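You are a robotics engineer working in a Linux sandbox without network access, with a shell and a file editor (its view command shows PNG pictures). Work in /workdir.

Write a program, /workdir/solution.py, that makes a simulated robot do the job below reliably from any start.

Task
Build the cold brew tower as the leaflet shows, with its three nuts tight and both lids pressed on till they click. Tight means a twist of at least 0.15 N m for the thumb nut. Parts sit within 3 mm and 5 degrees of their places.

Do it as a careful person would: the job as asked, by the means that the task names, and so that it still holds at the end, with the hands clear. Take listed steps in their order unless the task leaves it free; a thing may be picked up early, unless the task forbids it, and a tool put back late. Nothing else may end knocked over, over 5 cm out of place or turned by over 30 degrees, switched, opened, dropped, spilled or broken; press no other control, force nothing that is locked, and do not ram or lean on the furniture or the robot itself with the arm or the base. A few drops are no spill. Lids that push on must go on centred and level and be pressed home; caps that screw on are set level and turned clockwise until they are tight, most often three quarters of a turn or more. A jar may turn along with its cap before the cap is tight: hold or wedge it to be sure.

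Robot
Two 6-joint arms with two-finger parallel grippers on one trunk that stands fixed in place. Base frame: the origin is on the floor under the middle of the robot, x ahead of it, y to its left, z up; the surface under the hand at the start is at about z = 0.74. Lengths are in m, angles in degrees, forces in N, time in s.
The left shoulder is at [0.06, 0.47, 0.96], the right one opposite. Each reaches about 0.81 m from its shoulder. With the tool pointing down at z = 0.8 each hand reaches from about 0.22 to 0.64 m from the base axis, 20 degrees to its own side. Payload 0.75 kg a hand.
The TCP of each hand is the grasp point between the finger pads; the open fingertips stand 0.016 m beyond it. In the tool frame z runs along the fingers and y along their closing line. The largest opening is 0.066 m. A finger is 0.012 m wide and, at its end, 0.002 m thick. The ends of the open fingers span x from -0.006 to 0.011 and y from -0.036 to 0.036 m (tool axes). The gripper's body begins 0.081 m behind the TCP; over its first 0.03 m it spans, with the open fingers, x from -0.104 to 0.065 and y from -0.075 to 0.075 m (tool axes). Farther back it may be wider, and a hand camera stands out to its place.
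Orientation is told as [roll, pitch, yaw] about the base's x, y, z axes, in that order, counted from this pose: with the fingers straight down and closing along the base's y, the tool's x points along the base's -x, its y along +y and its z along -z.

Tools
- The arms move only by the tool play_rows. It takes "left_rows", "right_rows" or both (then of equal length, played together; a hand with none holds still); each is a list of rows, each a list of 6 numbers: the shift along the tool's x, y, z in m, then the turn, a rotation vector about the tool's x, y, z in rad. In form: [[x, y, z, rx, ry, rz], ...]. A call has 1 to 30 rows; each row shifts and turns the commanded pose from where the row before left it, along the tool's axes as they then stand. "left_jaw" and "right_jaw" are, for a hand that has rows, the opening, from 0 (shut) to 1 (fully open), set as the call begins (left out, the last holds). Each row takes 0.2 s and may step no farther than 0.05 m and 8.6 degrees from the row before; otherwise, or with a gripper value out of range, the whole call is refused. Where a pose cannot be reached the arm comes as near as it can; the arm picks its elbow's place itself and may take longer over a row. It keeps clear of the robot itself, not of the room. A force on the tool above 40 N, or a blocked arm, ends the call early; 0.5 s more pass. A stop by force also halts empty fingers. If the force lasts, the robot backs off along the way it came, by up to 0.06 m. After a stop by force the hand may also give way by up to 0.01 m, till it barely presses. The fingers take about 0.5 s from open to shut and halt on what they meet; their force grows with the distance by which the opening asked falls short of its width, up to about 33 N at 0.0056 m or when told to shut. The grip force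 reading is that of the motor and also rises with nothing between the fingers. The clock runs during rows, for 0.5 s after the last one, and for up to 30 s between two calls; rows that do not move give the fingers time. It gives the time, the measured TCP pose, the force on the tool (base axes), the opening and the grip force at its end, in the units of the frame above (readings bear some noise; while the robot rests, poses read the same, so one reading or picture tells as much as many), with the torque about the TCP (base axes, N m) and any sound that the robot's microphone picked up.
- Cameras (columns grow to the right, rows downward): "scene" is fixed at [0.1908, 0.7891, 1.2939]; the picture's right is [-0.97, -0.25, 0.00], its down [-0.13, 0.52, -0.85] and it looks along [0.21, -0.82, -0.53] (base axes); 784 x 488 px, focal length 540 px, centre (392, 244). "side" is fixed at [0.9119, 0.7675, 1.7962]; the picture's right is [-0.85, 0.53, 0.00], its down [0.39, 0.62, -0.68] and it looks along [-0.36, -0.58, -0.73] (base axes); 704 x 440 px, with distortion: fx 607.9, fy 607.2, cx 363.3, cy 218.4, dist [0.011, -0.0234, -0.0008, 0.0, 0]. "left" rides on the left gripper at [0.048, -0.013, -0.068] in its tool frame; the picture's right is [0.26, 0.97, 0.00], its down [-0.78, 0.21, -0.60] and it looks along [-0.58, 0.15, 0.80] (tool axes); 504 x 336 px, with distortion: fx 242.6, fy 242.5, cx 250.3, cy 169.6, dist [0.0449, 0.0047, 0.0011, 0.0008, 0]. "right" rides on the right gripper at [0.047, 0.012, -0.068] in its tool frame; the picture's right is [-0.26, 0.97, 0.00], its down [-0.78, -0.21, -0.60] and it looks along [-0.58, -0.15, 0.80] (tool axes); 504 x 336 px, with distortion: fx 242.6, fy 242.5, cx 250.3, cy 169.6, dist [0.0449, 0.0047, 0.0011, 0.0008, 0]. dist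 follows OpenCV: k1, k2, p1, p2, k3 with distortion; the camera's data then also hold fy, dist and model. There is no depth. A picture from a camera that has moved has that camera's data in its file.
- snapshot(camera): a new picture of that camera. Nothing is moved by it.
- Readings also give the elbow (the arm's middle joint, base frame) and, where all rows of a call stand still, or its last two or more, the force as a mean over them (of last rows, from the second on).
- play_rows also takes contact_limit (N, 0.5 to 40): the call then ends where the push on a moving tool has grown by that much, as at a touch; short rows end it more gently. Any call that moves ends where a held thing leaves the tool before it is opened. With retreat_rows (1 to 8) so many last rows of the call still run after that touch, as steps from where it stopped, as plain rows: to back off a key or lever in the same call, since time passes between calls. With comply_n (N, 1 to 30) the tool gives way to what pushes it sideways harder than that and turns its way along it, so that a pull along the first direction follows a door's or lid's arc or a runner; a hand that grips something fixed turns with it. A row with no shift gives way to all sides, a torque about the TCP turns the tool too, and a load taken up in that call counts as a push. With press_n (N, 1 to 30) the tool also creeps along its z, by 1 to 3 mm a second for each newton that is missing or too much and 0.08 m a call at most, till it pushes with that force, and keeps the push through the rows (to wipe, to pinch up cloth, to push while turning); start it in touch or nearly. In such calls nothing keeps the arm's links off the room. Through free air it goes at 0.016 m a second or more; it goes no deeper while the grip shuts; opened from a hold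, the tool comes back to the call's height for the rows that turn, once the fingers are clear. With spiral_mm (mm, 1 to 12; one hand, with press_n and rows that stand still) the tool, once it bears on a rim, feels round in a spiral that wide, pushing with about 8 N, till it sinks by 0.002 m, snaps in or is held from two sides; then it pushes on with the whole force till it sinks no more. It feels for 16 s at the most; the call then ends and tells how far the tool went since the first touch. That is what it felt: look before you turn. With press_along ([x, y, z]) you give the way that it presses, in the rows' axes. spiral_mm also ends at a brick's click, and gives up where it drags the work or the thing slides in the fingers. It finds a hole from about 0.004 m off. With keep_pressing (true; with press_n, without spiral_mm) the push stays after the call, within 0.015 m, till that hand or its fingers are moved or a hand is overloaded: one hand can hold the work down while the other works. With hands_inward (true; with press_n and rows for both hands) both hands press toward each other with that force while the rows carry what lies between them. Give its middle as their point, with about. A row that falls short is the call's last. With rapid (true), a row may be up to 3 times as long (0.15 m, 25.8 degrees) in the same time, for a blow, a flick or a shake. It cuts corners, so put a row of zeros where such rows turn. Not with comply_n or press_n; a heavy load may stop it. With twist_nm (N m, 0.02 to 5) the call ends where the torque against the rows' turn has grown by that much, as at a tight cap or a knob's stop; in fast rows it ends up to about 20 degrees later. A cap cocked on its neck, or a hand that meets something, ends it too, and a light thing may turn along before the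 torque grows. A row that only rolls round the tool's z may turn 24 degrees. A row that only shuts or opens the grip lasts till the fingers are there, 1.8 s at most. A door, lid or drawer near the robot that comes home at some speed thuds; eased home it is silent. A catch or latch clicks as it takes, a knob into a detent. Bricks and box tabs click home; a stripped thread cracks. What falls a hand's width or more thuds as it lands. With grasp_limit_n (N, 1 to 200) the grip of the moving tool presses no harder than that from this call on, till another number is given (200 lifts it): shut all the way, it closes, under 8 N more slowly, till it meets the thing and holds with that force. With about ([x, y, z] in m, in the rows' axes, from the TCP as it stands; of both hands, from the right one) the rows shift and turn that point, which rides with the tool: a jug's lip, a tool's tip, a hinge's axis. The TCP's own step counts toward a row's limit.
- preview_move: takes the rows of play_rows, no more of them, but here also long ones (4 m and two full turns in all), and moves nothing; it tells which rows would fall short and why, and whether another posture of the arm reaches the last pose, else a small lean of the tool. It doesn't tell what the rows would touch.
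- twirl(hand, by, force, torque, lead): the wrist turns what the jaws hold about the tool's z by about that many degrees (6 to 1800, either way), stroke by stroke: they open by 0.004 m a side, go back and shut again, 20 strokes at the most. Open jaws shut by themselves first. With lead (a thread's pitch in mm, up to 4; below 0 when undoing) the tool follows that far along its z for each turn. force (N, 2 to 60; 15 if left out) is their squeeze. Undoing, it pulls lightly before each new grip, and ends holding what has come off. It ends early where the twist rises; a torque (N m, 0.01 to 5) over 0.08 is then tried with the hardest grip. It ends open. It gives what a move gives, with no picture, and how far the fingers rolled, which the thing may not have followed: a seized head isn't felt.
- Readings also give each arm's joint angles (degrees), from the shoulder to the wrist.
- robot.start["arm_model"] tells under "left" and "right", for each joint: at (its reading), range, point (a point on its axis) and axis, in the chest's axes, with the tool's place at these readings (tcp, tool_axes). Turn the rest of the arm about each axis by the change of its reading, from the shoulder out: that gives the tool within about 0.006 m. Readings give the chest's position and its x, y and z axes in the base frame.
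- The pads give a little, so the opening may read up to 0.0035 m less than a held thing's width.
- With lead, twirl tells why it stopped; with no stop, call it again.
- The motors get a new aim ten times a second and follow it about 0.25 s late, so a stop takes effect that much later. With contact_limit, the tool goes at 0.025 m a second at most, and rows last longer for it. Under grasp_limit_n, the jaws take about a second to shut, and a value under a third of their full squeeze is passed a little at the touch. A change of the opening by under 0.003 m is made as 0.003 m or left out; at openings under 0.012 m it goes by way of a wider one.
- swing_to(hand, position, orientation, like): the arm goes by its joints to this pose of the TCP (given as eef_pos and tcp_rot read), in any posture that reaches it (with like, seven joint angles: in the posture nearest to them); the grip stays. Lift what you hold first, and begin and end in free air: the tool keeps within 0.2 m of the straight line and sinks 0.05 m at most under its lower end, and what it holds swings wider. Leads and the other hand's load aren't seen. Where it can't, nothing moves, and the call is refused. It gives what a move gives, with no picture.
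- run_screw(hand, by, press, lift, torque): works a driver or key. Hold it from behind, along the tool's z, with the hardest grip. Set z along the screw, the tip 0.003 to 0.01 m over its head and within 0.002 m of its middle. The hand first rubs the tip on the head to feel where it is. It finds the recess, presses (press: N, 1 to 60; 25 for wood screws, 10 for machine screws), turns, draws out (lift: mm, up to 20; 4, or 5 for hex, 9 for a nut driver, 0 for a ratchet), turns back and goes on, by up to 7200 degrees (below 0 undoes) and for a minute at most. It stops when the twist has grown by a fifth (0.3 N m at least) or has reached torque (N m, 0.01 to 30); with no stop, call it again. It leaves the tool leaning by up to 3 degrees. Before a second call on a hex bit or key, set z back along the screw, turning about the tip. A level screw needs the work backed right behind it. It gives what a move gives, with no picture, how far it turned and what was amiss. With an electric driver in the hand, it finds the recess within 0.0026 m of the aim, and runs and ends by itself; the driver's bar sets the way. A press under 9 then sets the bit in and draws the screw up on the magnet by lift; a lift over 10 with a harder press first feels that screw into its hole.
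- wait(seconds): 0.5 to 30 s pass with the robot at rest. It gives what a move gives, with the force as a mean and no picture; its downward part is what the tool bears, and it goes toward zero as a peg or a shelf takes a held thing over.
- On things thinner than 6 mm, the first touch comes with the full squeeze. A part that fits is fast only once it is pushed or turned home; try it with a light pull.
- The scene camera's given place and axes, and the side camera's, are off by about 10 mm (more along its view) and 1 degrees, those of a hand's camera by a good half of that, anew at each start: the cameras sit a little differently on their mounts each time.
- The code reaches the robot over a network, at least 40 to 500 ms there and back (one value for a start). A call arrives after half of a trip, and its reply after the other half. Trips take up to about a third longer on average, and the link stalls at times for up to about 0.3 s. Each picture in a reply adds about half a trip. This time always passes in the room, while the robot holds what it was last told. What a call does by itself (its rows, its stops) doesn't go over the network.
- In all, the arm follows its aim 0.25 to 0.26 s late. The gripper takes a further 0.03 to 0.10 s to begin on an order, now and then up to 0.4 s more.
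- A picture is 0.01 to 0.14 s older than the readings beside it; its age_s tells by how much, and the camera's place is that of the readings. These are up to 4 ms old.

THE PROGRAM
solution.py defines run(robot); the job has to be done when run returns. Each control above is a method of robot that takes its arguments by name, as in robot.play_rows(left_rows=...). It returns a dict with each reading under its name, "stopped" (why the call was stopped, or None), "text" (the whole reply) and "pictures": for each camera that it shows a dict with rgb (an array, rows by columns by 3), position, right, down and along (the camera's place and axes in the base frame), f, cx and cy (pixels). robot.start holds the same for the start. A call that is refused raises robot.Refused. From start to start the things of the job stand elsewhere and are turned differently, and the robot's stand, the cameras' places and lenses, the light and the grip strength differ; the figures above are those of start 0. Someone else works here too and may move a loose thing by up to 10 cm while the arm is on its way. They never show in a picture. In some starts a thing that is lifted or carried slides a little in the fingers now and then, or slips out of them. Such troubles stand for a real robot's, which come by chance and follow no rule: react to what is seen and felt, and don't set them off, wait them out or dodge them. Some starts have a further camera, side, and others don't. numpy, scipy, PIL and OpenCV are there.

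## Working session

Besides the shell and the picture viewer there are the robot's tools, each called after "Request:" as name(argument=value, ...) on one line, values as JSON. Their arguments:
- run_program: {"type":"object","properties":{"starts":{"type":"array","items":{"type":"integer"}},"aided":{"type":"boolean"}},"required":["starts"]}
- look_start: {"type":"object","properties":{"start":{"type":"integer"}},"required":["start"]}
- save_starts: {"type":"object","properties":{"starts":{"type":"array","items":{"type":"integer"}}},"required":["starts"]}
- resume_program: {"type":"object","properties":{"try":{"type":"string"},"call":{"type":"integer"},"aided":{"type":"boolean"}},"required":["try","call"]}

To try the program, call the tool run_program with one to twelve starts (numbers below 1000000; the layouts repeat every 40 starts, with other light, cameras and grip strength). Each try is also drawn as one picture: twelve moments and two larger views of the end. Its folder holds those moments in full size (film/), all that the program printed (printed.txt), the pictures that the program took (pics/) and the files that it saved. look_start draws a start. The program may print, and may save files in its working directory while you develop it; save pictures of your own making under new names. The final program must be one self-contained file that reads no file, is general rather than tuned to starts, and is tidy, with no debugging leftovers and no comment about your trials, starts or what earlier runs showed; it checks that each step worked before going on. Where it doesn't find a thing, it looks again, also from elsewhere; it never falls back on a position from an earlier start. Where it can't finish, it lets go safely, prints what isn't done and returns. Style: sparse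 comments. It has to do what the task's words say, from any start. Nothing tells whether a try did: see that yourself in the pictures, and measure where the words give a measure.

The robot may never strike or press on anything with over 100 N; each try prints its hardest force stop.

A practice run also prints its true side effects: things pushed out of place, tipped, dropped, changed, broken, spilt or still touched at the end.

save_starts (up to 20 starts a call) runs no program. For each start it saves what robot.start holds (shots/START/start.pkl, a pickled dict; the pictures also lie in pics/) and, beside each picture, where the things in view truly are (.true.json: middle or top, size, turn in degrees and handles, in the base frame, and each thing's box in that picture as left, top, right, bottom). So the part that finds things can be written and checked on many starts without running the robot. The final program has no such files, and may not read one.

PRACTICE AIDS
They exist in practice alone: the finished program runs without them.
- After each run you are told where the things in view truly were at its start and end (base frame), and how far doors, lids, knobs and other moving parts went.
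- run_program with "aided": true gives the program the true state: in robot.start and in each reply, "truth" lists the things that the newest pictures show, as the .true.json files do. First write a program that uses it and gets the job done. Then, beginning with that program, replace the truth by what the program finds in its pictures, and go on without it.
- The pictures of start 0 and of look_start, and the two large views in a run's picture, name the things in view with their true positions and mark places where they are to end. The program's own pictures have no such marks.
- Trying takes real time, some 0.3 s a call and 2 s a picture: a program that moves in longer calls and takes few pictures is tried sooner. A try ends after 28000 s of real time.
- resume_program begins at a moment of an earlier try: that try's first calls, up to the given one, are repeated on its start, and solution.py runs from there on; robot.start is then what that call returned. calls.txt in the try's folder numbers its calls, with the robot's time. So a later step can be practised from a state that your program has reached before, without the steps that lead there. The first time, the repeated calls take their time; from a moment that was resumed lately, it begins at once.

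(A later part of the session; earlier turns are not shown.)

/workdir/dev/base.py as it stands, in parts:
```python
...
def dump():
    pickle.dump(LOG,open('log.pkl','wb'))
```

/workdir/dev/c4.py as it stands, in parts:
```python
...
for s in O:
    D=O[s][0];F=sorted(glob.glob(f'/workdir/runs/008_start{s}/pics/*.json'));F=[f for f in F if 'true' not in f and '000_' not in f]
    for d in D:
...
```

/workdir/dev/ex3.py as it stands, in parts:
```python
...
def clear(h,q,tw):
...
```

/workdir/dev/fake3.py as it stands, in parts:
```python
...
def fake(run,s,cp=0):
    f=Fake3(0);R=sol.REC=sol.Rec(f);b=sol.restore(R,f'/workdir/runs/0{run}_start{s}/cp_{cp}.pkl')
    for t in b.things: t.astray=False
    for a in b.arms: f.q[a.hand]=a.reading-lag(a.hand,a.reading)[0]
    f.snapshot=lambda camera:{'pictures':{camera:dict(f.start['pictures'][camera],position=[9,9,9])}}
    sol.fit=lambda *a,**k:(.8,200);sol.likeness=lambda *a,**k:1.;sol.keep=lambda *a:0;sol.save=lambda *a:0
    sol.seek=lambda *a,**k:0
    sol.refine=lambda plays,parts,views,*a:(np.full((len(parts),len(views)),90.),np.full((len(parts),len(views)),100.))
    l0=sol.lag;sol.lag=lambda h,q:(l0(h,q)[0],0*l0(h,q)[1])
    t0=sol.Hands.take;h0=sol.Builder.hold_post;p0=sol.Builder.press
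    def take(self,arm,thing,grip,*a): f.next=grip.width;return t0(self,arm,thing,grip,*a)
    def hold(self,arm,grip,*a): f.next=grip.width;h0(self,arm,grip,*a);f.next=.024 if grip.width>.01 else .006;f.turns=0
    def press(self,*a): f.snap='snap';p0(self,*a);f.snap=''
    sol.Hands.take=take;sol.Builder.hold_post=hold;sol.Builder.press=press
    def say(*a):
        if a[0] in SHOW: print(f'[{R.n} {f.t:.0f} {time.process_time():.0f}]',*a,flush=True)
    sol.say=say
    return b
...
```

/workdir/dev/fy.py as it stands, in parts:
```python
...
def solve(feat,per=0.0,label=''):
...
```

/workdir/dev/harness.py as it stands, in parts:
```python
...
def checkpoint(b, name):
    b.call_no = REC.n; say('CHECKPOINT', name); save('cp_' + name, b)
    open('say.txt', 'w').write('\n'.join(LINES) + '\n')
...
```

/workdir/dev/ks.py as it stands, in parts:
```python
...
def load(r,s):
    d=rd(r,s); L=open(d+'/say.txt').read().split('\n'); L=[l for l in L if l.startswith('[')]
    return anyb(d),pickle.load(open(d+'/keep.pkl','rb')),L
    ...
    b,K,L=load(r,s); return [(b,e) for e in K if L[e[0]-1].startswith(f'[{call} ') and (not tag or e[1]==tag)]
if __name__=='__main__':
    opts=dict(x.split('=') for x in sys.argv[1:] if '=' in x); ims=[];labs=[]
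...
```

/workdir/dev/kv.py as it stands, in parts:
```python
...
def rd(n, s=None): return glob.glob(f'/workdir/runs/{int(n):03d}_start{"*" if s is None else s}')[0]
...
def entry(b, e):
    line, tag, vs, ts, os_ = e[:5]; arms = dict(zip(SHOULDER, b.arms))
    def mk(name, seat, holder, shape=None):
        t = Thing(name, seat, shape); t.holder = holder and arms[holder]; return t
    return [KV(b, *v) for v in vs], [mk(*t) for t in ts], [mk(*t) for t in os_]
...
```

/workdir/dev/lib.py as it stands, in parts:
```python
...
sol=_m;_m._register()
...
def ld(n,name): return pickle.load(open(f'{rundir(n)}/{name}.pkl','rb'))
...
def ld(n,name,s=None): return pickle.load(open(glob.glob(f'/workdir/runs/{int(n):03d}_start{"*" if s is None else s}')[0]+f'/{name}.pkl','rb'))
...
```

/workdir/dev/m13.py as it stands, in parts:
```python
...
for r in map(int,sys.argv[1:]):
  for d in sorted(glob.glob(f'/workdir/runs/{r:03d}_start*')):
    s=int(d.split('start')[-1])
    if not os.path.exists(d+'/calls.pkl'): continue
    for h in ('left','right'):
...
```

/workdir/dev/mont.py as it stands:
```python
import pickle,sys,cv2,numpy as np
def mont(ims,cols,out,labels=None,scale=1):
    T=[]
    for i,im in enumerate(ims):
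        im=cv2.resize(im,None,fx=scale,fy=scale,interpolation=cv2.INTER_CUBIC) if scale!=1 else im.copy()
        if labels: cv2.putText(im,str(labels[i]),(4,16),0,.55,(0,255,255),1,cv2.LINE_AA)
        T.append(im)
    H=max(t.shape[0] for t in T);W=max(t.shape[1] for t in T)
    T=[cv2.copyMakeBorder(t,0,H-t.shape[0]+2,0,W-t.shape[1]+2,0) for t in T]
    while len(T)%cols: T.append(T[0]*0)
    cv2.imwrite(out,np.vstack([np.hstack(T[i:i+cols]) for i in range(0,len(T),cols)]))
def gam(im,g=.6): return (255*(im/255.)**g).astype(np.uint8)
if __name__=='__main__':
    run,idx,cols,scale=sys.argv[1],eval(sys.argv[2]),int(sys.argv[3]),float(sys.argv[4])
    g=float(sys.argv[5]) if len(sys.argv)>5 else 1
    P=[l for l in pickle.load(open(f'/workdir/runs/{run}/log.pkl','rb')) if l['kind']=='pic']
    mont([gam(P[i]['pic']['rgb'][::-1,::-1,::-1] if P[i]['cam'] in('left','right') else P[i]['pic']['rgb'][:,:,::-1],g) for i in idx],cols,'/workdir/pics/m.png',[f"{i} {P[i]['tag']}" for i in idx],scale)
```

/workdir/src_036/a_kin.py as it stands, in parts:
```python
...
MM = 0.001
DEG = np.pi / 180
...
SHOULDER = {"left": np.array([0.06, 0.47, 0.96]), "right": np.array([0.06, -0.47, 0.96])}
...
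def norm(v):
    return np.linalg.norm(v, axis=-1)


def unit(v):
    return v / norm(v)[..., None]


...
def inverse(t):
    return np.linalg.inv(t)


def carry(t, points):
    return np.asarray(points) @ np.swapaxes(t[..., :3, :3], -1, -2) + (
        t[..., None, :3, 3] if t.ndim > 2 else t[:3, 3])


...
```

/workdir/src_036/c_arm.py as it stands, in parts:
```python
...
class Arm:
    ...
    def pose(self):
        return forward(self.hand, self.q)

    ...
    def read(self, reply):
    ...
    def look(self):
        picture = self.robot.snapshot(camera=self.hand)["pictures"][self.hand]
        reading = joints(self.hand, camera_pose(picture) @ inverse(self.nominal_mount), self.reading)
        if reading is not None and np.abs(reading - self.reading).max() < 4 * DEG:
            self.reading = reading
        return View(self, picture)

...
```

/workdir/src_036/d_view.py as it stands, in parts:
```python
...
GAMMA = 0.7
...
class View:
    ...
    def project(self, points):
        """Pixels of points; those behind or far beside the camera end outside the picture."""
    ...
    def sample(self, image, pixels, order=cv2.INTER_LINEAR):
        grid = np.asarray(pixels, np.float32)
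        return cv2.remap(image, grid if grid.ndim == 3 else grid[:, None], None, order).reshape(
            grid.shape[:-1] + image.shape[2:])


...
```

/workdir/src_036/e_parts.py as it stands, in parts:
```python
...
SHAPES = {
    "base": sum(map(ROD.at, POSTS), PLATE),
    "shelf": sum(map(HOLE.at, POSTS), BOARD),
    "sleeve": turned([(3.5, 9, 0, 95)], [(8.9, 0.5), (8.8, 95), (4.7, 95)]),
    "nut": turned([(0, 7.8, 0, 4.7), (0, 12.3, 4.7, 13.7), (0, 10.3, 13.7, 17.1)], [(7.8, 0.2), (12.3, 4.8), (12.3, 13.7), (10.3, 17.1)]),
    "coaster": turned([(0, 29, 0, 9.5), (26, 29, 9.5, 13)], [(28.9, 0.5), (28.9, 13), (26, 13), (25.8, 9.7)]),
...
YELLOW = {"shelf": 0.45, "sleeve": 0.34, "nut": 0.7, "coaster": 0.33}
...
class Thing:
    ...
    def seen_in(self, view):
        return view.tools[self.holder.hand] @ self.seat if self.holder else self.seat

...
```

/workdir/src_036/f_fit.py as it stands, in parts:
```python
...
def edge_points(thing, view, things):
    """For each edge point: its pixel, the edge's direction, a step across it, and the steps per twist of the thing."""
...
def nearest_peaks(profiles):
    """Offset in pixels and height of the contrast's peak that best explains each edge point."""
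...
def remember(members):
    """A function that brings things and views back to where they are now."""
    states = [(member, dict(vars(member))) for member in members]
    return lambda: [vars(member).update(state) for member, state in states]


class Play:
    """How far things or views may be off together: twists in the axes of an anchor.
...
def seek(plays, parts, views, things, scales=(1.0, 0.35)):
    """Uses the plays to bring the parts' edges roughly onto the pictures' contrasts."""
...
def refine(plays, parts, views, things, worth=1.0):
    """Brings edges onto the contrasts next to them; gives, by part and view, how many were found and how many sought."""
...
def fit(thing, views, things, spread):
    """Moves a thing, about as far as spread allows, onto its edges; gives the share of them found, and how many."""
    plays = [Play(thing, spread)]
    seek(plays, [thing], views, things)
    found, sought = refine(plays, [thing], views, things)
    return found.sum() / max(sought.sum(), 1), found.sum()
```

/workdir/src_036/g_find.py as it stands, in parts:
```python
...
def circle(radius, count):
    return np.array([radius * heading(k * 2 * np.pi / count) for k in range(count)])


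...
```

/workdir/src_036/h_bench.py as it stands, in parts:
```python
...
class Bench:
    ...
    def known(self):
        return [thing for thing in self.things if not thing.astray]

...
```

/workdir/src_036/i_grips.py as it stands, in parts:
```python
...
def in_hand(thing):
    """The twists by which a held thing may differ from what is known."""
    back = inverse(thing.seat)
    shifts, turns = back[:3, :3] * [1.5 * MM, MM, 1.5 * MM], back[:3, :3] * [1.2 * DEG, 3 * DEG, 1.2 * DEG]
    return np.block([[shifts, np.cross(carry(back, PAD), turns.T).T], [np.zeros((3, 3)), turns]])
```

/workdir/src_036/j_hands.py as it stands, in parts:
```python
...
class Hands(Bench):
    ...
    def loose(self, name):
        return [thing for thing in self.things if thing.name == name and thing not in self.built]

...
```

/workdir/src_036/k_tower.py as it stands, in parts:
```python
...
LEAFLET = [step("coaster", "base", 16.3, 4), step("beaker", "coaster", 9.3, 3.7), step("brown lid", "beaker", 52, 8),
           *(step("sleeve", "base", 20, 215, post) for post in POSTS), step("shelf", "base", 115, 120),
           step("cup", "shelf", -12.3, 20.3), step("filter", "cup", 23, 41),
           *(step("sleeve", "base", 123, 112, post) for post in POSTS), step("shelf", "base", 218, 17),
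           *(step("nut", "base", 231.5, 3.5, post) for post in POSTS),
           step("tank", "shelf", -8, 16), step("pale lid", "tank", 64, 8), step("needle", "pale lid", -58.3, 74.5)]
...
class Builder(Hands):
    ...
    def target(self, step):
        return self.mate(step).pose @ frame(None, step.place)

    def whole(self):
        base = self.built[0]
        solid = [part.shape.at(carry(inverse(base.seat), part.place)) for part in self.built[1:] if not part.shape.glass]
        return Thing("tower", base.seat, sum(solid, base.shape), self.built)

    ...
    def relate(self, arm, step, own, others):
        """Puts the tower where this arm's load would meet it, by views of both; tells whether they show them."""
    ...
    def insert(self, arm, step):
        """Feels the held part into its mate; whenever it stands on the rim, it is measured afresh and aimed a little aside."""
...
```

```bash
cd /workdir; sed -n 1,75p src/d_view.py; ls runs/036_start225/pics | head -5; ls runs/036_start225/pics | wc -l; cat src/g_find.py
```

```text
# ---------------------------------------------------------------- cameras

GAMMA = 0.7


def camera_pose(picture):
    u, _, v = np.linalg.svd(np.column_stack([picture["right"], picture["down"], picture["along"]]))
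    return frame(u @ v, picture["position"])


class View:
    """A picture of a hand's camera, with the state of both arms."""

    def __init__(self, arm, picture):
        self.arm, self.rgb = arm, np.asarray(picture["rgb"])
        self.focal = np.array([picture["f"], picture.get("fy", picture["f"])])
        self.centre = np.array([picture["cx"], picture["cy"]])
        self.bend = np.asarray(picture.get("dist", np.zeros(5)), float)
        self.readings = {a.hand: a.reading for a in (arm, arm.partner)}
        self.widths = {a.hand: a.width for a in (arm, arm.partner)}
        self.play = np.zeros(6)
        self.locate()

    def tones(self):
        """The picture with its dark parts lifted, so that their edges count as much."""
        return (255 * (self.rgb / 255) ** GAMMA).astype(np.float32)

    def locate(self):
        arm = self.arm
        self.tools = {a.hand: forward(a.hand, self.readings[a.hand] + a.offset) for a in (arm, arm.partner)}
        self.q = self.readings[arm.hand] + arm.offset + self.play
        self.pose = forward(arm.hand, self.q) @ arm.mount
        self.eye = self.pose[:3, 3]

    def move(self, by):
        """Corrects where the camera and its hand are thought to have been."""
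        self.pose, self.tools = by @ self.pose, {**self.tools, self.arm.hand: by @ self.tools[self.arm.hand]}
        self.eye = self.pose[:3, 3]

    def project(self, points):
        """Pixels of points; those behind or far beside the camera end outside the picture."""
        p = (points - self.eye) @ self.pose[:3, :3]
        depth = np.maximum(p[..., 2], 0.5 * np.hypot(p[..., 0], p[..., 1]) + 1e-9)
        x, y = p[..., 0] / depth, p[..., 1] / depth
        k1, k2, p1, p2, k3 = self.bend
        r = x * x + y * y
        gain = 1 + r * (k1 + r * (k2 + r * k3))
        return self.centre + self.focal * np.stack([x * gain + 2 * p1 * x * y + p2 * (r + 2 * x * x),
                                                    y * gain + 2 * p2 * x * y + p1 * (r + 2 * y * y)], -1)

    def straightened(self, pixels):
        matrix = np.column_stack([np.vstack([np.diag(self.focal), [0, 0]]), [*self.centre, 1]])
        return cv2.undistortPoints(np.reshape(pixels, (-1, 1, 2)).astype(float), matrix, self.bend).reshape(-1, 2)

    def onto(self, flat, centre, normal):
        """Where the rays through straightened pixels meet a plane."""
        rays = np.column_stack([flat, np.ones(len(flat))]) @ self.pose[:3, :3].T
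        return self.eye + rays * ((centre - self.eye) @ normal / (rays @ normal))[:, None]

    def sample(self, image, pixels, order=cv2.INTER_LINEAR):
        grid = np.asarray(pixels, np.float32)
        return cv2.remap(image, grid if grid.ndim == 3 else grid[:, None], None, order).reshape(
            grid.shape[:-1] + image.shape[2:])


def sighting(arm, point, azimuth, slant, distance, roll=0.0, low=12 * DEG):
    """The tool's pose from which its camera sees a point, low off the picture's middle and so clear of the fingers.

    slant is the angle between the line of sight and straight down."""
    sight = turn(1, low) @ arm.mount[:3, 2]
    axis = np.cross(sight, UP)
    axes = aim(azimuth, slant, roll)
000_left.json
000_left.png
000_right.json
000_right.png
000_scene.json
302


# ---------------------------------------------------------------- finding parts

# Rims to look for, as radius and height above the table; a painted circle on the part; and its hue. Lengths in mm.
MARKS = {"base": ([(75, 20)], (42, 20), (0.14, -0.48)),
         "shelf": ([(67.9, 23), (16.9, 23)], (35, 8), (0.14, -0.48)),
         "sleeve": ([(8.8, 100), (4.7, 100)], (7, 95), (0.24, -0.36)),
         "nut": ([(12.3, 17), (10.3, 20)], (7, 17.1), (0.22, -0.82)),
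         "coaster": ([(29.2, 17), (26.4, 17)], (15, 10), (0.23, -0.3)),
         "brown lid": ([(25.8, 20), (7.8, 20)], (17, 16), (0.35, -0.4)),
         "pale lid": ([(29.8, 20), (3.2, 20)], (17, 16), (0.07, -0.33)),
         "needle": ([(8, 92), (11, 29)], (4, 89), (0.78, 0)),
         "filter": ([(18.5, 7), (6.3, 63)], (12, 4), (-0.03, 0.05)),
         "beaker": ([(24.2, 63), (25.1, 43), (25.1, 33), (25.1, 23)], (25, 30), (-0.1, -0.04)),
         "cup": ([(22.4, 67), (22.9, 57), (22.5, 23)], (23, 53), (0.13, -0.2)),
         "tank": ([(28, 76), (29, 57), (29, 52), (28, 20)], (29, 56), (-0.22, 0.12))}
ON_TABLE = np.array([3 * MM, 3 * MM, 2.5 * MM, 0, 0, 0])
ASKEW = np.array([MM, MM, 3 * MM, 5 * DEG, 5 * DEG, 0])
CELL = 1.5 * MM


def circle(radius, count):
    return np.array([radius * heading(k * 2 * np.pi / count) for k in range(count)])


def white_of(views):
    pixels = np.vstack([view.rgb[::4, ::4].reshape(-1, 3) for view in views]).astype(float)
    return np.median(pixels[pixels.sum(1) >= np.percentile(pixels.sum(1), 88)], 0)


def colours_at(points, views, things, own=None):
    """Per view and point: brightness and hue (red and blue against green), all as logarithms; nan where hidden."""
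    logs = np.array([np.log((view.sample(view.rgb, view.project(points)) + 1.0) / view.arm.white) for view in views])
    logs[~np.array([in_sight(view, points, things, own) for view in views])] = np.nan
    return np.dstack([logs[..., 1], logs[..., ::2] - logs[..., 1:2]])


def unexplained(view, things):
    """The part of a picture that shows neither a hand nor a known thing."""
    pixels = np.dstack(np.meshgrid(*(np.arange(2, size, 4) for size in view.rgb.shape[1::-1])))
    rays = np.pad(view.straightened(pixels), ((0, 0), (0, 1)), constant_values=1)
    mask = np.uint8(~behind_hands(view, carry(view.pose, 0.3 * rays))).reshape(pixels.shape[:2])
    for thing in things:
        for x, y, _, radius, low, high in thing.shape.rings:
            corners = view.project(carry(thing.seen_in(view), np.vstack([circle(radius, 12) + [x, y, z] for z in (low, high)])))
            if np.ptp(corners, axis=0).max() < 400:
                cv2.fillConvexPoly(mask, cv2.convexHull(np.int32(corners / 4)), 0)
    return cv2.resize(cv2.erode(mask, np.ones((3, 3)), borderValue=0), view.rgb.shape[1::-1]).astype(np.float32)


def level_edges(masks, grid):
    """The edges that the views agree on in a level plane, as complex numbers with twice their direction."""
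    total, weights = 0, 3
    for view, mask in masks.items():
        pixels, rays = view.project(grid), view.eye - grid
        weight = view.sample(mask, pixels) * (np.maximum(rays[..., 2], 0) / norm(rays) ** 2) ** 2
        image = view.sample(view.tones, pixels)
        edge = ((cv2.Sobel(image, -1, 1, 0, scale=1 / 8) + 1j * cv2.Sobel(image, -1, 0, 1, scale=1 / 8)) ** 2).sum(2)
        contrast = np.sqrt(np.abs(edge)) + 1e-6
        total, weights = total + weight * edge / (contrast * (contrast + 8)), weights + weight
    return total / weights


def roundness(edges, radius, width):
    steps = np.arange(-int(radius / CELL) - 4, int(radius / CELL) + 5)
    offset = np.add.outer(1j * steps, steps) * CELL
    weight = np.exp(-0.5 * ((np.abs(offset) - radius) / width) ** 2)
    kernel = weight * np.exp(2j * np.angle(offset)) / weight.sum()
    return cv2.filter2D(edges.real, -1, kernel.real) + cv2.filter2D(edges.imag, -1, kernel.imag)


def nearest_views(thing, views, count=6):
    outside = carry(thing.pose, thing.shape.skin[::3])
    worth = [in_sight(view, outside, []).mean() / norm(view.eye - thing.place) for view in views]
    return [views[i] for i in np.argsort(worth)[::-1][:count] if worth[i] > 0]


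def turn_onto_posts(thing, views):
    """Turns the base or a shelf so that its rods or small holes lie where its face is most unlike itself."""
    face = (thing.shape.rings[thing.shape.rings[:, 3] > 0.05, 5].max() + 0.3 * MM) * UP
    colours = colours_at(carry(thing.seat, circle(0.055, 180) + face), views, [])
    unlike = np.minimum(norm(colours - np.nanmedian(colours.reshape(-1, 3), 0)), 0.6).reshape(-1, 60)
    profile = ndimage.gaussian_filter1d(np.nansum(unlike, 0) / (np.isfinite(unlike).sum(0) + 1), 1, mode="wrap")
    thing.seat = thing.seat @ frame(turn(2, 2 * DEG * profile.argmax()))


def likeness(thing, views, things, spread=ON_TABLE):
    """Fits a thing to the views; tells how well its edges and hue agree with them: about 1 if they do."""
    views = nearest_views(thing, views)
    if not views:
        return 0.0
    share, count = fit(thing, views, things, spread)
    _, (radius, z), hue = MARKS[thing.name]
    probes, skin = circle(radius * MM, 16) + z * MM * UP, thing.shape.skin
    if thing.fallen:
        probes = np.vstack([probes, skin[np.abs(skin[:, 2] - z * MM) < 0.013]])
    colours = colours_at(carry(thing.pose, probes), views, [thing, *things], thing)
    if np.isnan(colours).all() or count < 25:
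        return 0.0
    seen = np.nanmedian(colours.reshape(-1, 3), 0)[1:]
    hue = np.multiply(hue, np.clip(seen @ hue / np.dot(hue, hue), 1, 4 if thing.name in ("cup", "tank") else 1))
    off = norm(seen - hue) / (0.15 + 0.2 * norm(hue))
    if thing.name == "beaker" or thing.name == "filter" and thing.fallen:
        off = min(off, 0.8)  # these take on the colours round them
    return share / (0.42 if thing.shape.glass else 0.72) / (1 + off**2 / 2)


def overlap(one, two):
    """The share of the least distance between two parts on the table by which these are nearer."""
    return 1 - norm((one.middle - two.middle)[:2]) / (one.shape.radius + two.shape.radius - 6 * MM)


def peaks_of(score, count, size):
    peaks = np.argwhere(score == ndimage.maximum_filter(score, size))
    return map(tuple, peaks[np.argsort(-score[tuple(peaks.T)])][:count])


def standing_seats(name, edges_at, grid, count):
    width = (1.6 if SHAPES[name].glass else 1.05) * MM
    score = sum(roundness(edges_at(z), radius * MM, width) for radius, z in MARKS[name][0])
    return [frame(None, grid[peak] + {"base": 0, "shelf": 15}.get(name, 3) * MM * UP) for peak in peaks_of(score, count, 15)]


def fallen_seats(name, kind, edges_at, grid, count):
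    """Where edges run across a fallen part's axis at both its ends, and along it at both its sides."""
    shape, grid, pad = SHAPES[name], grid[::2, ::2], 45
    arcs = np.radians([140, 160, 180, 200, 220] + [-30, 0, 30] * shape.glass)
    rims = sorted((z * UP + radius * heading(angle) for _, _, radius, z in shape.rims for angle in arcs), key=lambda p: p[2])
    groups = [(1, half) for half in np.array_split(rims, 2)] + [
        (-1, [[0, side * radius, z] for _, _, radius, low, high in shape.walls for z in spaced(low, high, 0.006)]) for side in (-1, 1)]
    padded = functools.cache(lambda z: np.pad(ndimage.gaussian_filter(edges_at(z), 0.8).astype(np.complex64), pad))

    def support(sign, points, angle):
        points = carry(lying(name, angle, kind), points)
        cells, levels = pad + np.rint(points[:, :2] / CELL).astype(int), 3 + 3 * np.rint(points[:, 2] / 3 / MM)
        total = sum(padded(z)[row::2, column::2][:len(grid), :grid.shape[1]] for (column, row), z in zip(cells, levels))
        return np.clip(0.015 + sign * (total * np.exp(-2j * angle)).real / len(points), 0, 0.25)

    angles = np.radians(range(0, 360, 6))
    scores = np.array([np.prod([support(*group, angle) for group in groups], 0) for angle in angles])
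    return [shifted(lying(name, angles[peak[0]], kind), grid[peak[1:]] + 3 * MM * UP)
            for peak in peaks_of(scores, count, (25, 9, 9))]


def find(names, views, known, low, high, level=TABLE + 3 * MM, askew=False, fallen=False):
    """Those of the named parts that the views show between two corners at a level, besides the known ones."""
    grid = np.dstack(np.meshgrid(*(np.arange(a, b, CELL) for a, b in zip(low, high)), [level - 3 * MM]))
    found = []
    for glass in (False, True):
        wanted = [name for name in names if SHAPES[name].glass == glass]
        masks = {view: unexplained(view, known + found) for view in views if wanted}
        edges_at = functools.cache(lambda z: level_edges(masks, grid + z * MM * UP))
        guesses = []
        for name in dict.fromkeys(wanted):
            count = wanted.count(name) + (6 if glass else 4)
            seats = standing_seats(name, edges_at, grid, count)
            if fallen and name == "nut":
                seats += [seat @ frame(DOWN, SHAPES[name].height * UP) for seat in seats]
            for kind in range(len(FALLEN.get(name, ())) * fallen):
                seats += fallen_seats(name, kind, edges_at, grid, 3 * count)
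            for seat in seats:
                thing = Thing(name, seat)
                if name in ("base", "shelf") and nearest_views(thing, views):
                    turn_onto_posts(thing, nearest_views(thing, views))
                spread = ON_TABLE + [0, 0, 0, 0, 0, 3 * DEG * (name in ("base", "shelf"))]
                odd = askew or thing.fallen
                if odd:
                    likeness(thing, views, known + found, spread + ASKEW)
                guesses.append((likeness(thing, views, known + found, spread + odd * ASKEW / 3) - 0.15 * odd, thing))
        say('guesses', [(round(s, 2), t.name, (t.middle * 1000).round().tolist(), round(np.degrees(lean(t.pose))), round(np.degrees(bearing(t.pose[:, 2])))) for s, t in sorted(guesses, key=lambda guess: -guess[0])[:4]]) if fallen and guesses else 0  #D
        for score, thing in sorted(guesses, key=lambda guess: -guess[0]):
            if score > 0.55 and thing.name in wanted and all(overlap(thing, other) < 0.8 * askew for other in known + found):
                wanted.remove(thing.name)
                found.append(thing)
    return found
```

```bash
cd /workdir; ls runs/036_start225/pics | sed -n 100,112p; ls runs/036_start225/pics | tail -3; ls runs/036_start224/pics | wc -l; cat runs/036_start225/pics/$(ls runs/036_start225/pics | sed -n 101p); python3 - <<'EOF'
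import sys; sys.path.insert(0,'dev')
from lib import *
C=ld(36,'calls',225)
print([c[0] for c in C if c[1]=='snapshot'][40:80])
EOF
```

```text
140_right.png
159_right.json
159_right.png
162_right.json
162_right.png
165_right.json
165_right.png
167_right.json
167_right.png
171_right.json
171_right.png
177_right.json
177_right.png
719_right.png
724_right.json
724_right.png
886
{"position": [0.1323, -0.0778, 1.0419], "right": [-0.0495, 0.9526, 0.3001], "down": [0.5021, -0.2361, 0.8319], "along": [0.8634, 0.1919, -0.4666], "f": 242.6, "cx": 250.3, "cy": 169.6, "fy": 242.5, "dist": [0.0449, 0.0047, 0.0011, 0.0008, 0], "model": "radial", "age_s": 0.02}[93, 95, 98, 100, 105, 113, 129, 132, 134, 136, 140, 145, 150, 153, 154, 158, 162, 163, 173, 182, 185, 190, 193, 200, 211, 215, 217, 218, 222, 225, 226, 232, 235, 236, 242, 246, 249, 253, 258, 264]
```

```bash
cd /workdir/dev; cat > gb2.py <<'EOF'
# raw replay of gauges
from ks import *
import os,copy
@functools.cache
def snaps(r,s):
    d=rd(r,s); C=pickle.load(open(d+'/calls.pkl','rb'))
    P=sorted((p for p in glob.glob(d+'/pics/*.json') if not os.path.basename(p).startswith('000_') and 'true' not in p),key=lambda p:int(os.path.basename(p).split('_')[0]))
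    S=[c for c in C if c[1]=='snapshot']; assert len(S)==len(P),(len(S),len(P))
    return C,{c[0]:(c[2]['camera'],p) for c,p in zip(S,P)}
def gauges(r,s):
    b,K,L=load(r,s); out=[]
    for i,e in enumerate(K):
        if e[1]=='gauge': out.append((int(L[e[0]-1][1:].split()[0]),i,e[3][0][0]))
    return out
def raw(r,s,call):
    b,K,L=load(r,s); C,S=snaps(r,s)
    i=[i for c,i,_ in gauges(r,s) if c==call][0]; e=K[i]
    stepno=max(int(l.split('CHECKPOINT')[1]) for l in L[:e[0]] if 'CHECKPOINT' in l)
    b=pickle.load(open(rd(r,s)+f'/cp_{stepno}.pkl','rb')); b.__class__=sol.Builder
    arms=dict(zip(SHOULDER,b.arms)); views=[]
    for n in sorted(k for k in S if k<=call)[-len(e[2]):]:
        hand,p=S[n]; prev=[c for c in C if c[0]<n and c[1]!='snapshot'][-1][3]
        for a in b.arms: a.read(prev)
        pic=json.load(open(p)); pic['rgb']=cv2.imread(p[:-5]+'.png')[...,::-1]
        a=arms[hand]; a.robot=types.SimpleNamespace(snapshot=lambda camera:{'pictures':{camera:pic}}); views.append(a.look())
    V,T,O=entry(b,e); loadT,mate=T
    # previous state of the load
    prev=[x for x in K[:i] if x[3][0][0]==loadT.name and x[3][0][2]][-1]
    arm=loadT.holder; ld_=min(b.loose(loadT.name),key=lambda t:0 if loadT.name not in('sleeve','nut','shelf') else -min(norm(t.place-o.place) for o in O if o.name==t.name))
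    ld_.holder,ld_.seat,arm.load=arm,prev[3][0][1],ld_
    # tower before: from the previous entry
    pe=K[i-1]; base=[x for x in pe[3]+pe[4] if x[0]=='base' or x[0]=='tower'][0][1]
    by=base@inverse(b.built[0].seat)
    for p in b.built: p.seat=by@p.seat
    return b,arm,LEAFLET[stepno],views[-1],views[:-1]
if __name__=='__main__':
  for x in sys.argv[1:]:
    r,s,call=map(int,x.split(':')); b,arm,step,own,others=raw(r,s,call); L=arm.load; things=b.known()
    print('--',x,L.name); fit(L,[own],things,in_hand(L)); whole=b.whole()
    for v in [own,*others]:
        und=remember([v]); res=[]
        for part in (L,whole):
            if v is own and part is L: continue
            p=Play(part,np.repeat([5*MM,0.3*DEG],3),[v]); seek([p],[part],[v],things,(1,0.35,0.15)); f,sg=refine([p],[part],[v],things)
            res.append(f"{part.name[:5]} {f.sum():.0f}/{sg.sum():.0f} {(part.seen_in(v)[:3,:3]@(p.spread@p.used)[:3]*1000).round(1)}"); und()
        print('  ',v.arm.hand[0],'ray',unit(L.seen_in(v)[:3,3]-v.eye).round(2),np.degrees(v.q).round(),*res)
EOF
OMP_NUM_THREADS=1 python3 gb2.py 36:225:275 36:225:288 36:225:313 36:225:326 36:225:341 36:233:303 36:233:315 36:233:327 36:233:337 36:233:353 36:233:363 36:233:378
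```

```text
-- 36:225:275 brown lid
   r ray [ 0.44  0.32 -0.84] [58. 29. 57.  1. 83. -4.] tower 99/122 [-1.8  0.6  1.6]
   l ray [ 0.5  -0.86 -0.11] [-50. -12. 132.  88. -18. -82.] brown 49/97 [ 0.6  4.6 -3.5] tower 92/121 [-0.9  0.6  9.4]
   l ray [ 0.96  0.26 -0.11] [ -92.   41.   54.   58.   93. -102.] brown 55/97 [-2.7 -0.7 -4.1] tower 104/127 [-3.1  1.   9.7]
-- 36:225:288 brown lid
   r ray [ 0.41  0.32 -0.85] [57. 35. 77.  2. 59. -6.] tower 159/203 [ 0.5 -0.   3.1]
   l ray [ 0.97 -0.01 -0.24] [ -87.   36.   93.   76.   64. -126.] brown 74/116 [-3.5  1.7 -6.1] tower 235/256 [ 0.3  0.2 -0.5]
   l ray [ 0.01 -1.   -0.04] [-31.  35. 113.  80. -66. -35.] brown 61/119 [ 1.8 -1.3 10.2] tower 202/278 [ 3.5 -1.  -0. ]
-- 36:225:313 brown lid
   r ray [ 0.44  0.34 -0.83] [58. 34. 79.  2. 56. -6.] tower 118/175 [ 3.6 -0.3 -0.7]
   l ray [ 0.   -1.   -0.03] [-30.  35. 113.  80. -67. -35.] brown 57/97 [-0.3  2.4  5.4] tower 205/297 [ 4.9 -5.4  0. ]
   l ray [ 0.98  0.01 -0.21] [ -87.   37.   92.   76.   65. -126.] brown 83/112 [-2.7  2.  -3.8] tower 216/270 [ 0.8 -0.2 -3.7]
-- 36:225:326 brown lid
   r ray [ 0.44  0.34 -0.83] [58. 33. 78.  2. 56. -6.] tower 142/184 [-3.2 -1.4 -3.6]
   l ray [ 0.7  -0.68 -0.2 ] [-66.  16. 132. -19. -32.   8.] brown 68/100 [ 1.4  3.5 -4.7] tower 344/383 [-3.1  0.1 -7.2]
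   l ray [-0.49 -0.85 -0.21] [-31.  48.  67. -61.  85. 113.] brown 84/138 [-5.2 -9.7 -5.2] tower 274/339 [-1.  -2.1 -5. ]
-- 36:225:341 brown lid
   r ray [ 0.45  0.35 -0.82] [58. 35. 81.  2. 51. -5.] tower 131/195 [ 1.   1.1 -0.4]
   l ray [-0.48 -0.8  -0.35] [-31.  49.  67. -61.  85. 113.] brown 95/124 [ 2.7  1.1 -1.8] tower 265/317 [ 2.9  0.1 -2.3]
   l ray [ 0.68 -0.65 -0.35] [-66.  16. 131. -18. -31.   8.] brown 52/93 [2.4 0.2 0.8] tower 315/343 [ 0.9  2.4 -4. ]
-- 36:233:303 brown lid
   r ray [ 0.5   0.31 -0.81] [60. 26. 62. -0. 79.  2.] tower 109/133 [-2.1  0.5 -1.2]
   l ray [-0.49 -0.87 -0.1 ] [-27.  34.  66. -53.  95. 102.] brown 65/110 [1.5 3.2 8.5] tower 139/174 [ 1.5 -2.7 -0.9]
   l ray [ 0.7  -0.71 -0.1 ] [-74. -14. 134. -90. -17.  76.] brown 46/101 [-1.8  3.9 -2.9] tower 76/125 [-1.  -0.8  7.8]
-- 36:233:315 brown lid
   r ray [ 0.47  0.29 -0.83] [60. 34. 79.  1. 56.  1.] tower 147/235 [-3.9  3.8 -1.2]
   l ray [ 0.69 -0.69 -0.23] [-70.  13. 133. -28. -28.  14.] brown 41/81 [-0.  -0.8 -3.6] tower 371/469 [-3.2  5.  -2.9]
   l ray [-0.49 -0.87 -0.05] [-33.  50.  77. -71.  83. 126.] brown 68/121 [ 5.3 -1.5  0.1] tower 220/298 [ 0.9  2.1 -0. ]
-- 36:233:327 brown lid
   r ray [ 0.5   0.31 -0.81] [61. 34. 81. -1. 52.  2.] tower 143/212 [-4.   5.3 -0.1]
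   l ray [-0.49 -0.87 -0.1 ] [-33.  50.  77. -72.  83. 126.] brown 95/121 [ 5.8 -1.2 -1.3] tower 229/304 [ 0.   2.9 -0.2]
   l ray [ 0.69 -0.67 -0.28] [-69.  14. 134. -26. -28.  12.] brown 79/96 [ 2.5 -0.3 -2.8] tower 356/459 [-4.1  5.6 -1.6]
-- 36:233:337 brown lid
   r ray [ 0.5   0.31 -0.81] [61. 33. 79. -1. 55.  2.] tower 142/205 [-1.5  2.5 -0.3]
   l ray [ 0.7  -0.68 -0.22] [-69.  14. 133. -26. -28.  12.] brown 58/103 [  9.  -10.4  -4.5] tower 360/461 [-1.5  3.1 -1.5]
   l ray [-0.48 -0.88  0.01] [-33.  50.  77. -72.  83. 126.] brown 86/125 [ 5.2 -4.  -1. ] tower 236/321 [ 2.7  0.2 -0.7]
-- 36:233:353 brown lid
   r ray [ 0.49  0.3  -0.82] [60. 34. 82. -1. 52.  2.] tower 179/244 [-1.5 -2.4  0.5]
   l ray [-0.47 -0.88 -0.11] [-33.  50.  77. -72.  83. 126.] brown 70/121 [ 5.5 -0.7 -0.9] tower 209/295 [ 2.7 -4.7  0.3]
   l ray [ 0.67 -0.68 -0.31] [-69.  13. 134. -28. -28.  13.] brown 50/98 [ 5.8  7.8 -6.7] tower 363/448 [-1.7 -2.  -0.7]
-- 36:233:363 brown lid
   r ray [ 0.51  0.31 -0.8 ] [60. 32. 81. -1. 55.  1.] tower 144/206 [ 1.5 -0.  -1.1]
   l ray [ 0.69 -0.69 -0.21] [-69.  13. 133. -28. -28.  13.] brown 57/85 [ 0.9  1.8 -2.2] tower 357/456 [ 1.8  0.2 -2.7]
   l ray [-0.46 -0.89  0.02] [-33.  50.  77. -72.  83. 126.] brown 92/123 [ 3.3 -4.2 -0.8] tower 217/302 [ 5.8 -2.5 -0.1]
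-- 36:233:378 brown lid
   r ray [ 0.49  0.32 -0.81] [60. 34. 83. -0. 50.  1.] tower 138/233 [ 0.8  0.4 -0.8]
   l ray [-0.47 -0.87 -0.15] [-33.  50.  77. -72.  83. 126.] brown 102/158 [ 4.1 -5.8  6.3] tower 211/282 [ 4.3 -3.5 -0. ]
   l ray [ 0.67 -0.67 -0.31] [-69.  13. 134. -26. -28.  12.] brown 46/95 [ 7.1  7.1 -7.8] tower 367/457 [ 0.2 -0.  -2. ]
```

```bash
cd /workdir/dev; OMP_NUM_THREADS=1 python3 ks.py 36:225:288:gauge:12 36:225:326:gauge:12 36:233:327:gauge:12 36:233:353:gauge:12 36:235:1682:gauge:12 36:235:1715:gauge:12 cols=4 size=330 bare=1
```

```text
(no output)
```

View /workdir/pics/m.png

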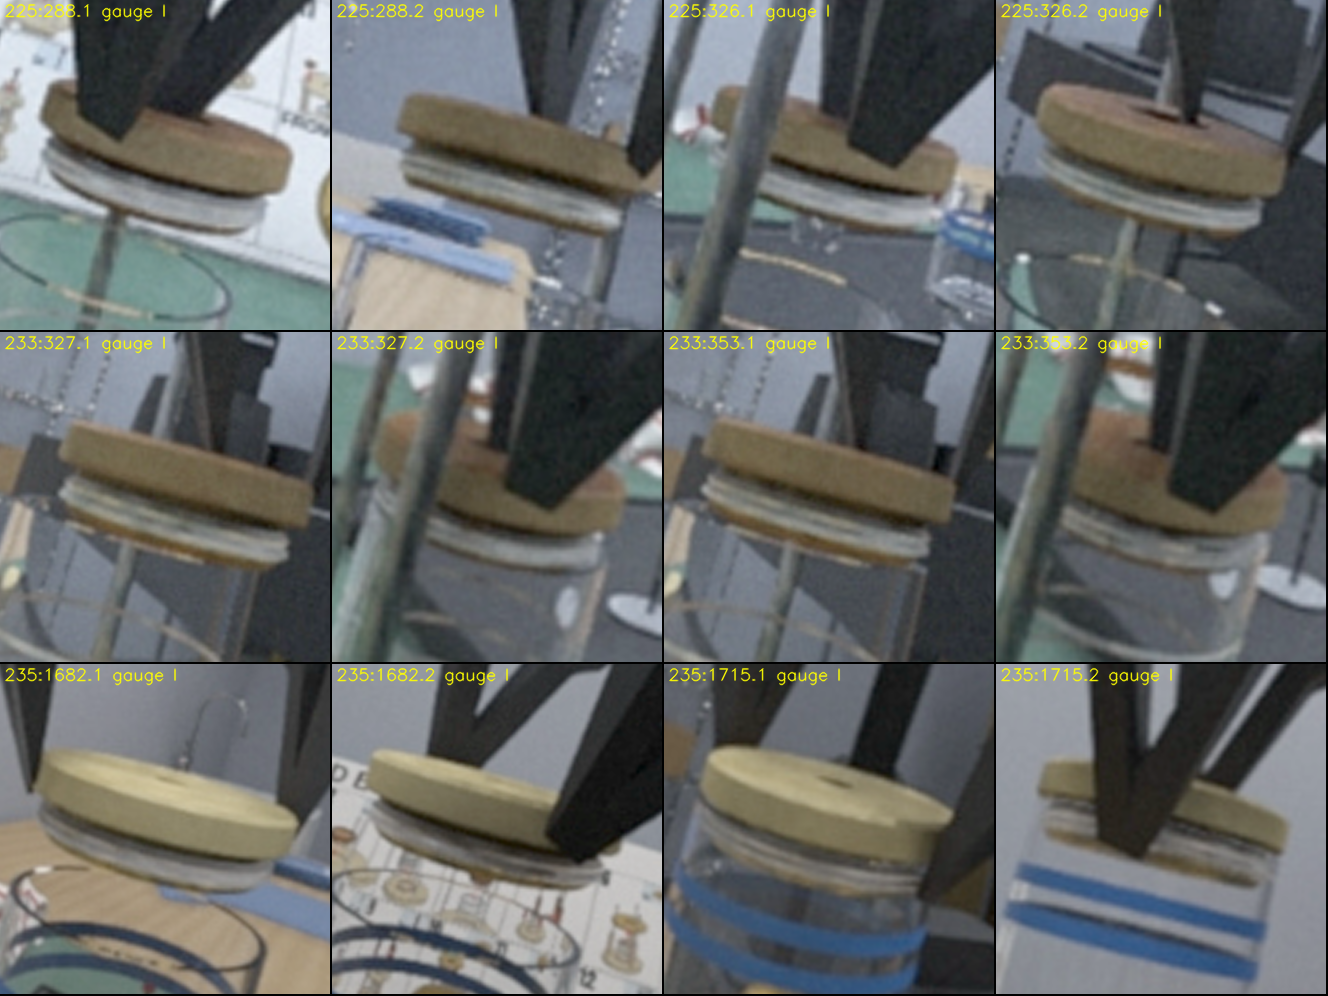

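```bash
cd /workdir/dev; mkdir -p /tmp/gb; cat > gb3.py <<'EOF'
from gb2 import *
n=0
for r in (35,36):
  for d in sorted(glob.glob(f'/workdir/runs/{r:03d}_start*')):
    s=int(d.split('start')[-1])
    for call,i,name in gauges(r,s):
        if 'lid' in name:
            try: e=raw(r,s,call)
            except Exception as ex: print(r,s,call,repr(ex)); continue
            for a in e[0].arms: a.robot=None; a.lens={k:v for k,v in a.lens.items() if k!='rgb'}
            e[0].mat=None
            pickle.dump(e,open(f'/tmp/gb/{name[:4]}_{s}_{call:04d}.pkl','wb')); n+=1
    load.cache_clear(); snaps.cache_clear()
print(n)
EOF
OMP_NUM_THREADS=1 python3 gb3.py; ls /tmp/gb | cut -c1-8 | uniq -c | tr '\n' ' '
cat > gb4.py <<'EOF'
# gb4.py variant pattern
from lib import *
import io,multiprocessing as mp,os
variant=sys.argv[1]
if os.path.exists(f'var_{variant}.py'): exec(open(f'var_{variant}.py').read(),sol.__dict__)
def one(p):
    b,arm,step,own,others=pickle.load(open(p,'rb'))
    for t in b.things: t.shape=sol.SHAPES[t.name]
    sol.LINES.clear(); sol.KEEP.clear(); eyes=[v.tools[v.arm.hand] for v in others]; t=time.process_time()
    with contextlib.redirect_stdout(io.StringIO()): ok=b.relate(arm,step,own,others)
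    t=time.process_time()-t; L=arm.load; c=L.place; whole=b.whole()
    offs=[carry(v.tools[v.arm.hand]@inverse(e),c)-c for v,e in zip(others,eyes)]; rays=[unit(c-v.eye) for v in others]
    g=[l for l in sol.LINES if ' gauge ' in l]; h=[l for l in sol.LINES if ' in hand ' in l]
    f,s=refine([Play(whole,np.ones(6)*1e-6)],[whole],[own,*others],b.known())
    return os.path.basename(p)[:-4],ok,np.array(offs)*1000,np.array(rays),(f/np.maximum(s,1))[0],(L.place-b.target(step)[:3,3])*1000,np.degrees(L.pose[:2,2]),t,h[-1],g[-1] if g else ''
if __name__=='__main__':
    P=sorted(p for pat in sys.argv[2:] for p in glob.glob(f'/tmp/gb/{pat}*.pkl'))
    with mp.Pool(2) as pool: R=pool.map(one,P,1)
    pickle.dump(R,open(f'/tmp/gb_{variant}.pkl','wb'))
    sh=np.array([r[4][0] for r in R]); print(variant,len(R),'ok',sum(r[1] for r in R),'own share mean',sh.mean().round(3),'<0.5',(sh<0.5).sum(),'cpu',np.mean([r[7] for r in R]).round(1))
EOF
OMP_NUM_THREADS=1 python3 gb4.py base brow
```

```text
138
      3 brow_212       3 brow_213       3 brow_214       3 brow_215       3 brow_216       3 brow_217       3 brow_218       3 brow_219       3 brow_220       6 brow_221       3 brow_222       4 brow_223       4 brow_224       6 brow_225       3 brow_226       3 brow_227       3 brow_228       3 brow_229       3 brow_230       4 brow_231       3 brow_232       7 brow_233       3 brow_234       4 brow_235       3 pale_212       2 pale_213       2 pale_214       2 pale_215       2 pale_216       2 pale_217       2 pale_218       2 pale_219       3 pale_221       6 pale_222       2 pale_224       2 pale_226       2 pale_227       2 pale_228       2 pale_229       2 pale_230       2 pale_231       2 pale_232       2 pale_234       8 pale_235 base 86 ok 81 own share mean 0.488 <0.5 46 cpu 1.3
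```

```bash
cd /workdir/dev; cat > gb5.py <<'EOF'
import pickle,sys,numpy as np,collections
np.set_printoptions(precision=1,suppress=True,linewidth=200)
V=[a for a in sys.argv[1:] if a!='-v']; R={v:pickle.load(open(f'/tmp/gb_{v}.pkl','rb')) for v in V}
runs=collections.defaultdict(list)
for v in V:
    for r in R[v]:
        if r[1]:
            for o,ray in zip(r[2],r[3]): runs[r[0][:8]].append((o,np.eye(3)-np.outer(ray,ray)))
ref={}
for k,E in runs.items():
    x=np.zeros(3); w=np.ones(len(E))
    for it in range(20):
        x=np.linalg.solve(sum(wi*P for wi,(o,P) in zip(w,E))+1e-3*np.eye(3),sum(wi*P@o for wi,(o,P) in zip(w,E)))
        w=np.array([1/(1+(np.linalg.norm(P@(o-x))/1.5)**2) for o,P in E])
    ref[k]=x
for v in V:
    res=[(r[0],max((np.linalg.norm((np.eye(3)-np.outer(ray,ray))@(o-ref[r[0][:8]])) for o,ray in zip(r[2],r[3])),default=0),r[4][0]) for r in R[v] if r[1]]
    e=np.array([x[1] for x in res]); print(v,'ok',len(res),'of',len(R[v]),'median',np.median(e).round(2),'>2.5:',(e>2.5).sum(),'>3.5:',(e>3.5).sum(),'own',np.mean([x[2] for x in res]).round(3),[(x[0][5:],round(float(x[1]),1)) for x in res if x[1]>3])
if '-v' in sys.argv:
    for k in ref: print(k,ref[k])
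EOF
cat > var_gate.py <<'EOF'
YELLOW.update({"brown lid":0.4,"pale lid":0.33})
EOF
cat > var_gate2.py <<'EOF'
YELLOW.update({"brown lid":0.4,"pale lid":0.33})
for n in ("brown lid","pale lid"): SHAPES[n].walls=SHAPES[n].walls[1:]
EOF
cat > var_hue.py <<'EOF'
def edge_profiles(thing, view, things, reach):
    pixels, tangent, across, slopes = edge_points(thing, view, things)
    if not len(pixels):
        return np.zeros((0, 4 * reach + 1)), slopes
    line = pixels[:, None] + across[:, None] * np.arange(-reach - 6, reach + 6.1, 0.5)[:, None]
    colours = sum(view.sample(view.tones, line + k * tangent[:, None], cv2.INTER_CUBIC) for k in (-1.3, 0, 1.3)) / 3
    if 'lid' in thing.name:
        grey = colours.mean(2, keepdims=True)
        colours2 = WL * grey + WC * (colours - grey) * 100 / (grey + 30)
    else: colours2=colours
    change = (ndimage.gaussian_filter1d(colours2, 1.1, axis=1, order=1) ** 2).sum(2)
    contrast = 2 * np.sqrt(ndimage.gaussian_filter1d(change, 2.2 if thing.shape.glass else 0.6, axis=1))
    contrast = contrast / (contrast + 12)
    contrast = contrast - 0.7 * ndimage.gaussian_filter1d(contrast, 7, axis=1)
    if thing.name in YELLOW:
        logs = np.log(np.maximum(colours, 0) + 5) / GAMMA - np.log(view.arm.white)
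        yellow = ndimage.maximum_filter1d(ndimage.gaussian_filter1d(logs[..., 1] - logs[..., 2], 1.1, axis=1), 11, axis=1)
        contrast = contrast * np.clip((yellow / YELLOW[thing.name] - 0.35) / 0.3, 0.1, 1)
    return contrast[:, 12:-12], slopes
WL,WC=0.5,2.5
EOF
cat var_hue.py var_gate2.py > var_hue2.py
export OMP_NUM_THREADS=1; for v in gate gate2 hue hue2; do python3 gb4.py $v brow; done; python3 gb5.py base gate gate2 hue hue2 -v
```

```text
gate 86 ok 44 own share mean 0.519 <0.5 42 cpu 1.4
gate2 86 ok 55 own share mean 0.518 <0.5 43 cpu 1.4
hue 86 ok 79 own share mean 0.513 <0.5 44 cpu 1.4
hue2 86 ok 46 own share mean 0.521 <0.5 42 cpu 1.4
base ok 81 of 86 median 0.85 >2.5: 11 >3.5: 6 own 0.486 [('225_0296', 6.3), ('225_0341', 4.4), ('227_0349', 4.1), ('229_0353', 3.5), ('232_0283', 3.5), ('233_0303', 5.4), ('233_0315', 5.7), ('233_0337', 3.9)]
gate ok 44 of 86 median 0.71 >2.5: 2 >3.5: 2 own 0.463 [('233_0315', 5.6), ('233_0327', 6.1)]
gate2 ok 55 of 86 median 0.7 >2.5: 3 >3.5: 0 own 0.463 [('233_0353', 3.2), ('233_0363', 3.3)]
hue ok 79 of 86 median 0.89 >2.5: 6 >3.5: 3 own 0.511 [('222_0335', 3.3), ('225_0296', 6.4), ('229_0353', 3.5), ('233_0315', 5.8), ('233_0337', 4.3)]
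hue2 ok 46 of 86 median 0.72 >2.5: 2 >3.5: 0 own 0.465 []
brow_212 [ 1.6  1.2 -2.2]
brow_213 [-0.5  2.  -0.6]
brow_214 [-1.6  1.3  0.3]
brow_215 [-0.6  0.7 -0.5]
brow_216 [ 0.6 -3.8  2.2]
brow_217 [ 0.9 -1.5  3.2]
brow_218 [-1.4  0.6  0.2]
brow_219 [-0.3  2.  -1.3]
brow_220 [0.8 1.1 2. ]
brow_221 [-1.8  0.6  0.5]
brow_222 [0.3 1.2 4.1]
brow_223 [ 1.5  1.2 -0.3]
brow_224 [ 1.   0.2 -0.5]
brow_225 [ 2.1  0.7 -3.7]
brow_226 [ 1.4 -1.1  0.5]
brow_227 [ 1.3  0.3 -4.3]
brow_228 [ 1.   2.4 -1. ]
brow_229 [ 3.   2.3 -3.4]
brow_230 [ 1.3  0.6 -1.3]
brow_231 [ 0.1 -0.1 -1.5]
brow_232 [ 1.   0.5 -1.1]
brow_233 [ 3.3 -1.9 -2.3]
brow_234 [4.3 0.8 1.4]
brow_235 [-0.1  1.2 -2.5]
```

```bash
cd /workdir/dev; cat > gb6.py <<'EOF'
from lib import *
import os,io
variant=sys.argv[1]
if os.path.exists(f'var_{variant}.py'): exec(open(f'var_{variant}.py').read(),sol.__dict__)
ims=[];labs=[]
for x in sys.argv[2:]:
    b,arm,step,own,others=pickle.load(open(f'/tmp/gb/{x}.pkl','rb'))
    for t in b.things: t.shape=sol.SHAPES[t.name]
    b.relate(arm,step,own,others); L=arm.load
    for k,v in enumerate([own,*others]):
        T=L.seen_in(v);px=v.project(carry(T,L.shape.skin));lo,hi=px.min(0),px.max(0);S=max(hi-lo)*1.15+10;size=400;kk=size/S;o=(lo+hi)/2-S/2
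        im=cv2.warpAffine(np.clip(v.tones,0,255).astype(np.uint8)[...,::-1],np.array([[kk,0,-o[0]*kk],[0,kk,-o[1]*kk]]),(size,size),flags=cv2.INTER_CUBIC)
        P=sol.edge_points(L,v,b.things)[0]; off,h=sol.nearest_peaks(sol.edge_profiles(L,v,b.things,3)[0])
        for p,a,c in zip((P-o)*kk,off,h): cv2.circle(im,(int(p[0]*8),int(p[1]*8)),12,(0,255,0) if c>0.09 and abs(a)<0.9 else (0,255,255) if c>0.09 else (0,0,255),-1,cv2.LINE_AA,3)
        ims.append(np.ascontiguousarray(im[::-1,::-1])); labs.append(x)
mont(ims,3,'/workdir/pics/m.png',labs)
EOF
OMP_NUM_THREADS=1 python3 gb6.py gate2 $(ls /tmp/gb | grep 'brow_21[236]' | sed -n '2p;5p;9p' | sed 's/.pkl//') | cut -c1-220
```

```text
[0 0 1] in hand 7 [0.89 0.76 0.81 0.54 0.33 0.35 0.51] 0.84 [126. 112. 101.] pad [-0.2  -0.02 -0.54] foot [-0.28 -0.24 -0.48] [ 0.11 -0.6  -0.1 ] 18.9 arms [-1.26 -1.31 -1.85]
[0 0 2] gauge 266/342 223/523 731/908 [0.54 0.89 0.87] tower [ 0.12 -0.03 -1.08] [-0.06 -0.01  0.09] local [-0.13 -0.97 -0.24] foot [0.06 0.04 0.02]
[0 0 3] in hand 7 [0.8  0.45 0.73 0.67 0.32 0.42 0.46] 0.77 [ 98. 103. 113.] pad [ 0.08  0.48 -0.43] foot [-0.5   0.59 -0.69] [-1.04 -1.35  0.14] 18.2 arms [-0.84  0.63 -1.33]
[0 0 4] gauge 218/320 225/583 730/1035 [0.4  0.85 0.76] tower [ 0.8  0.  -1. ] [-0.04  0.11 -0.25] local [-0.54 -0.44 -0.57] foot [ 0.07 -0.83  0.71]
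[0 0 5] in hand 7 [0.72 0.73 0.69 0.71 0.4  0.3  0.69] 0.74 [127.  89. 133.] pad [-0.12 -0.01 -0.1 ] foot [-0.26 -0.02  0.02] [ 0.46 -0.23 -0.07] 19.5 arms [-0.67  3.08  2.02]
[0 0 5] gauge 233/351 187/431 690/1006 [0.65 0.75 0.66] tower [-0.16 -0.01  0.18] [-0.03 -0.01  0.09] local [0.26 0.63 0.02] foot [-0.19  0.03 -0.11]
```

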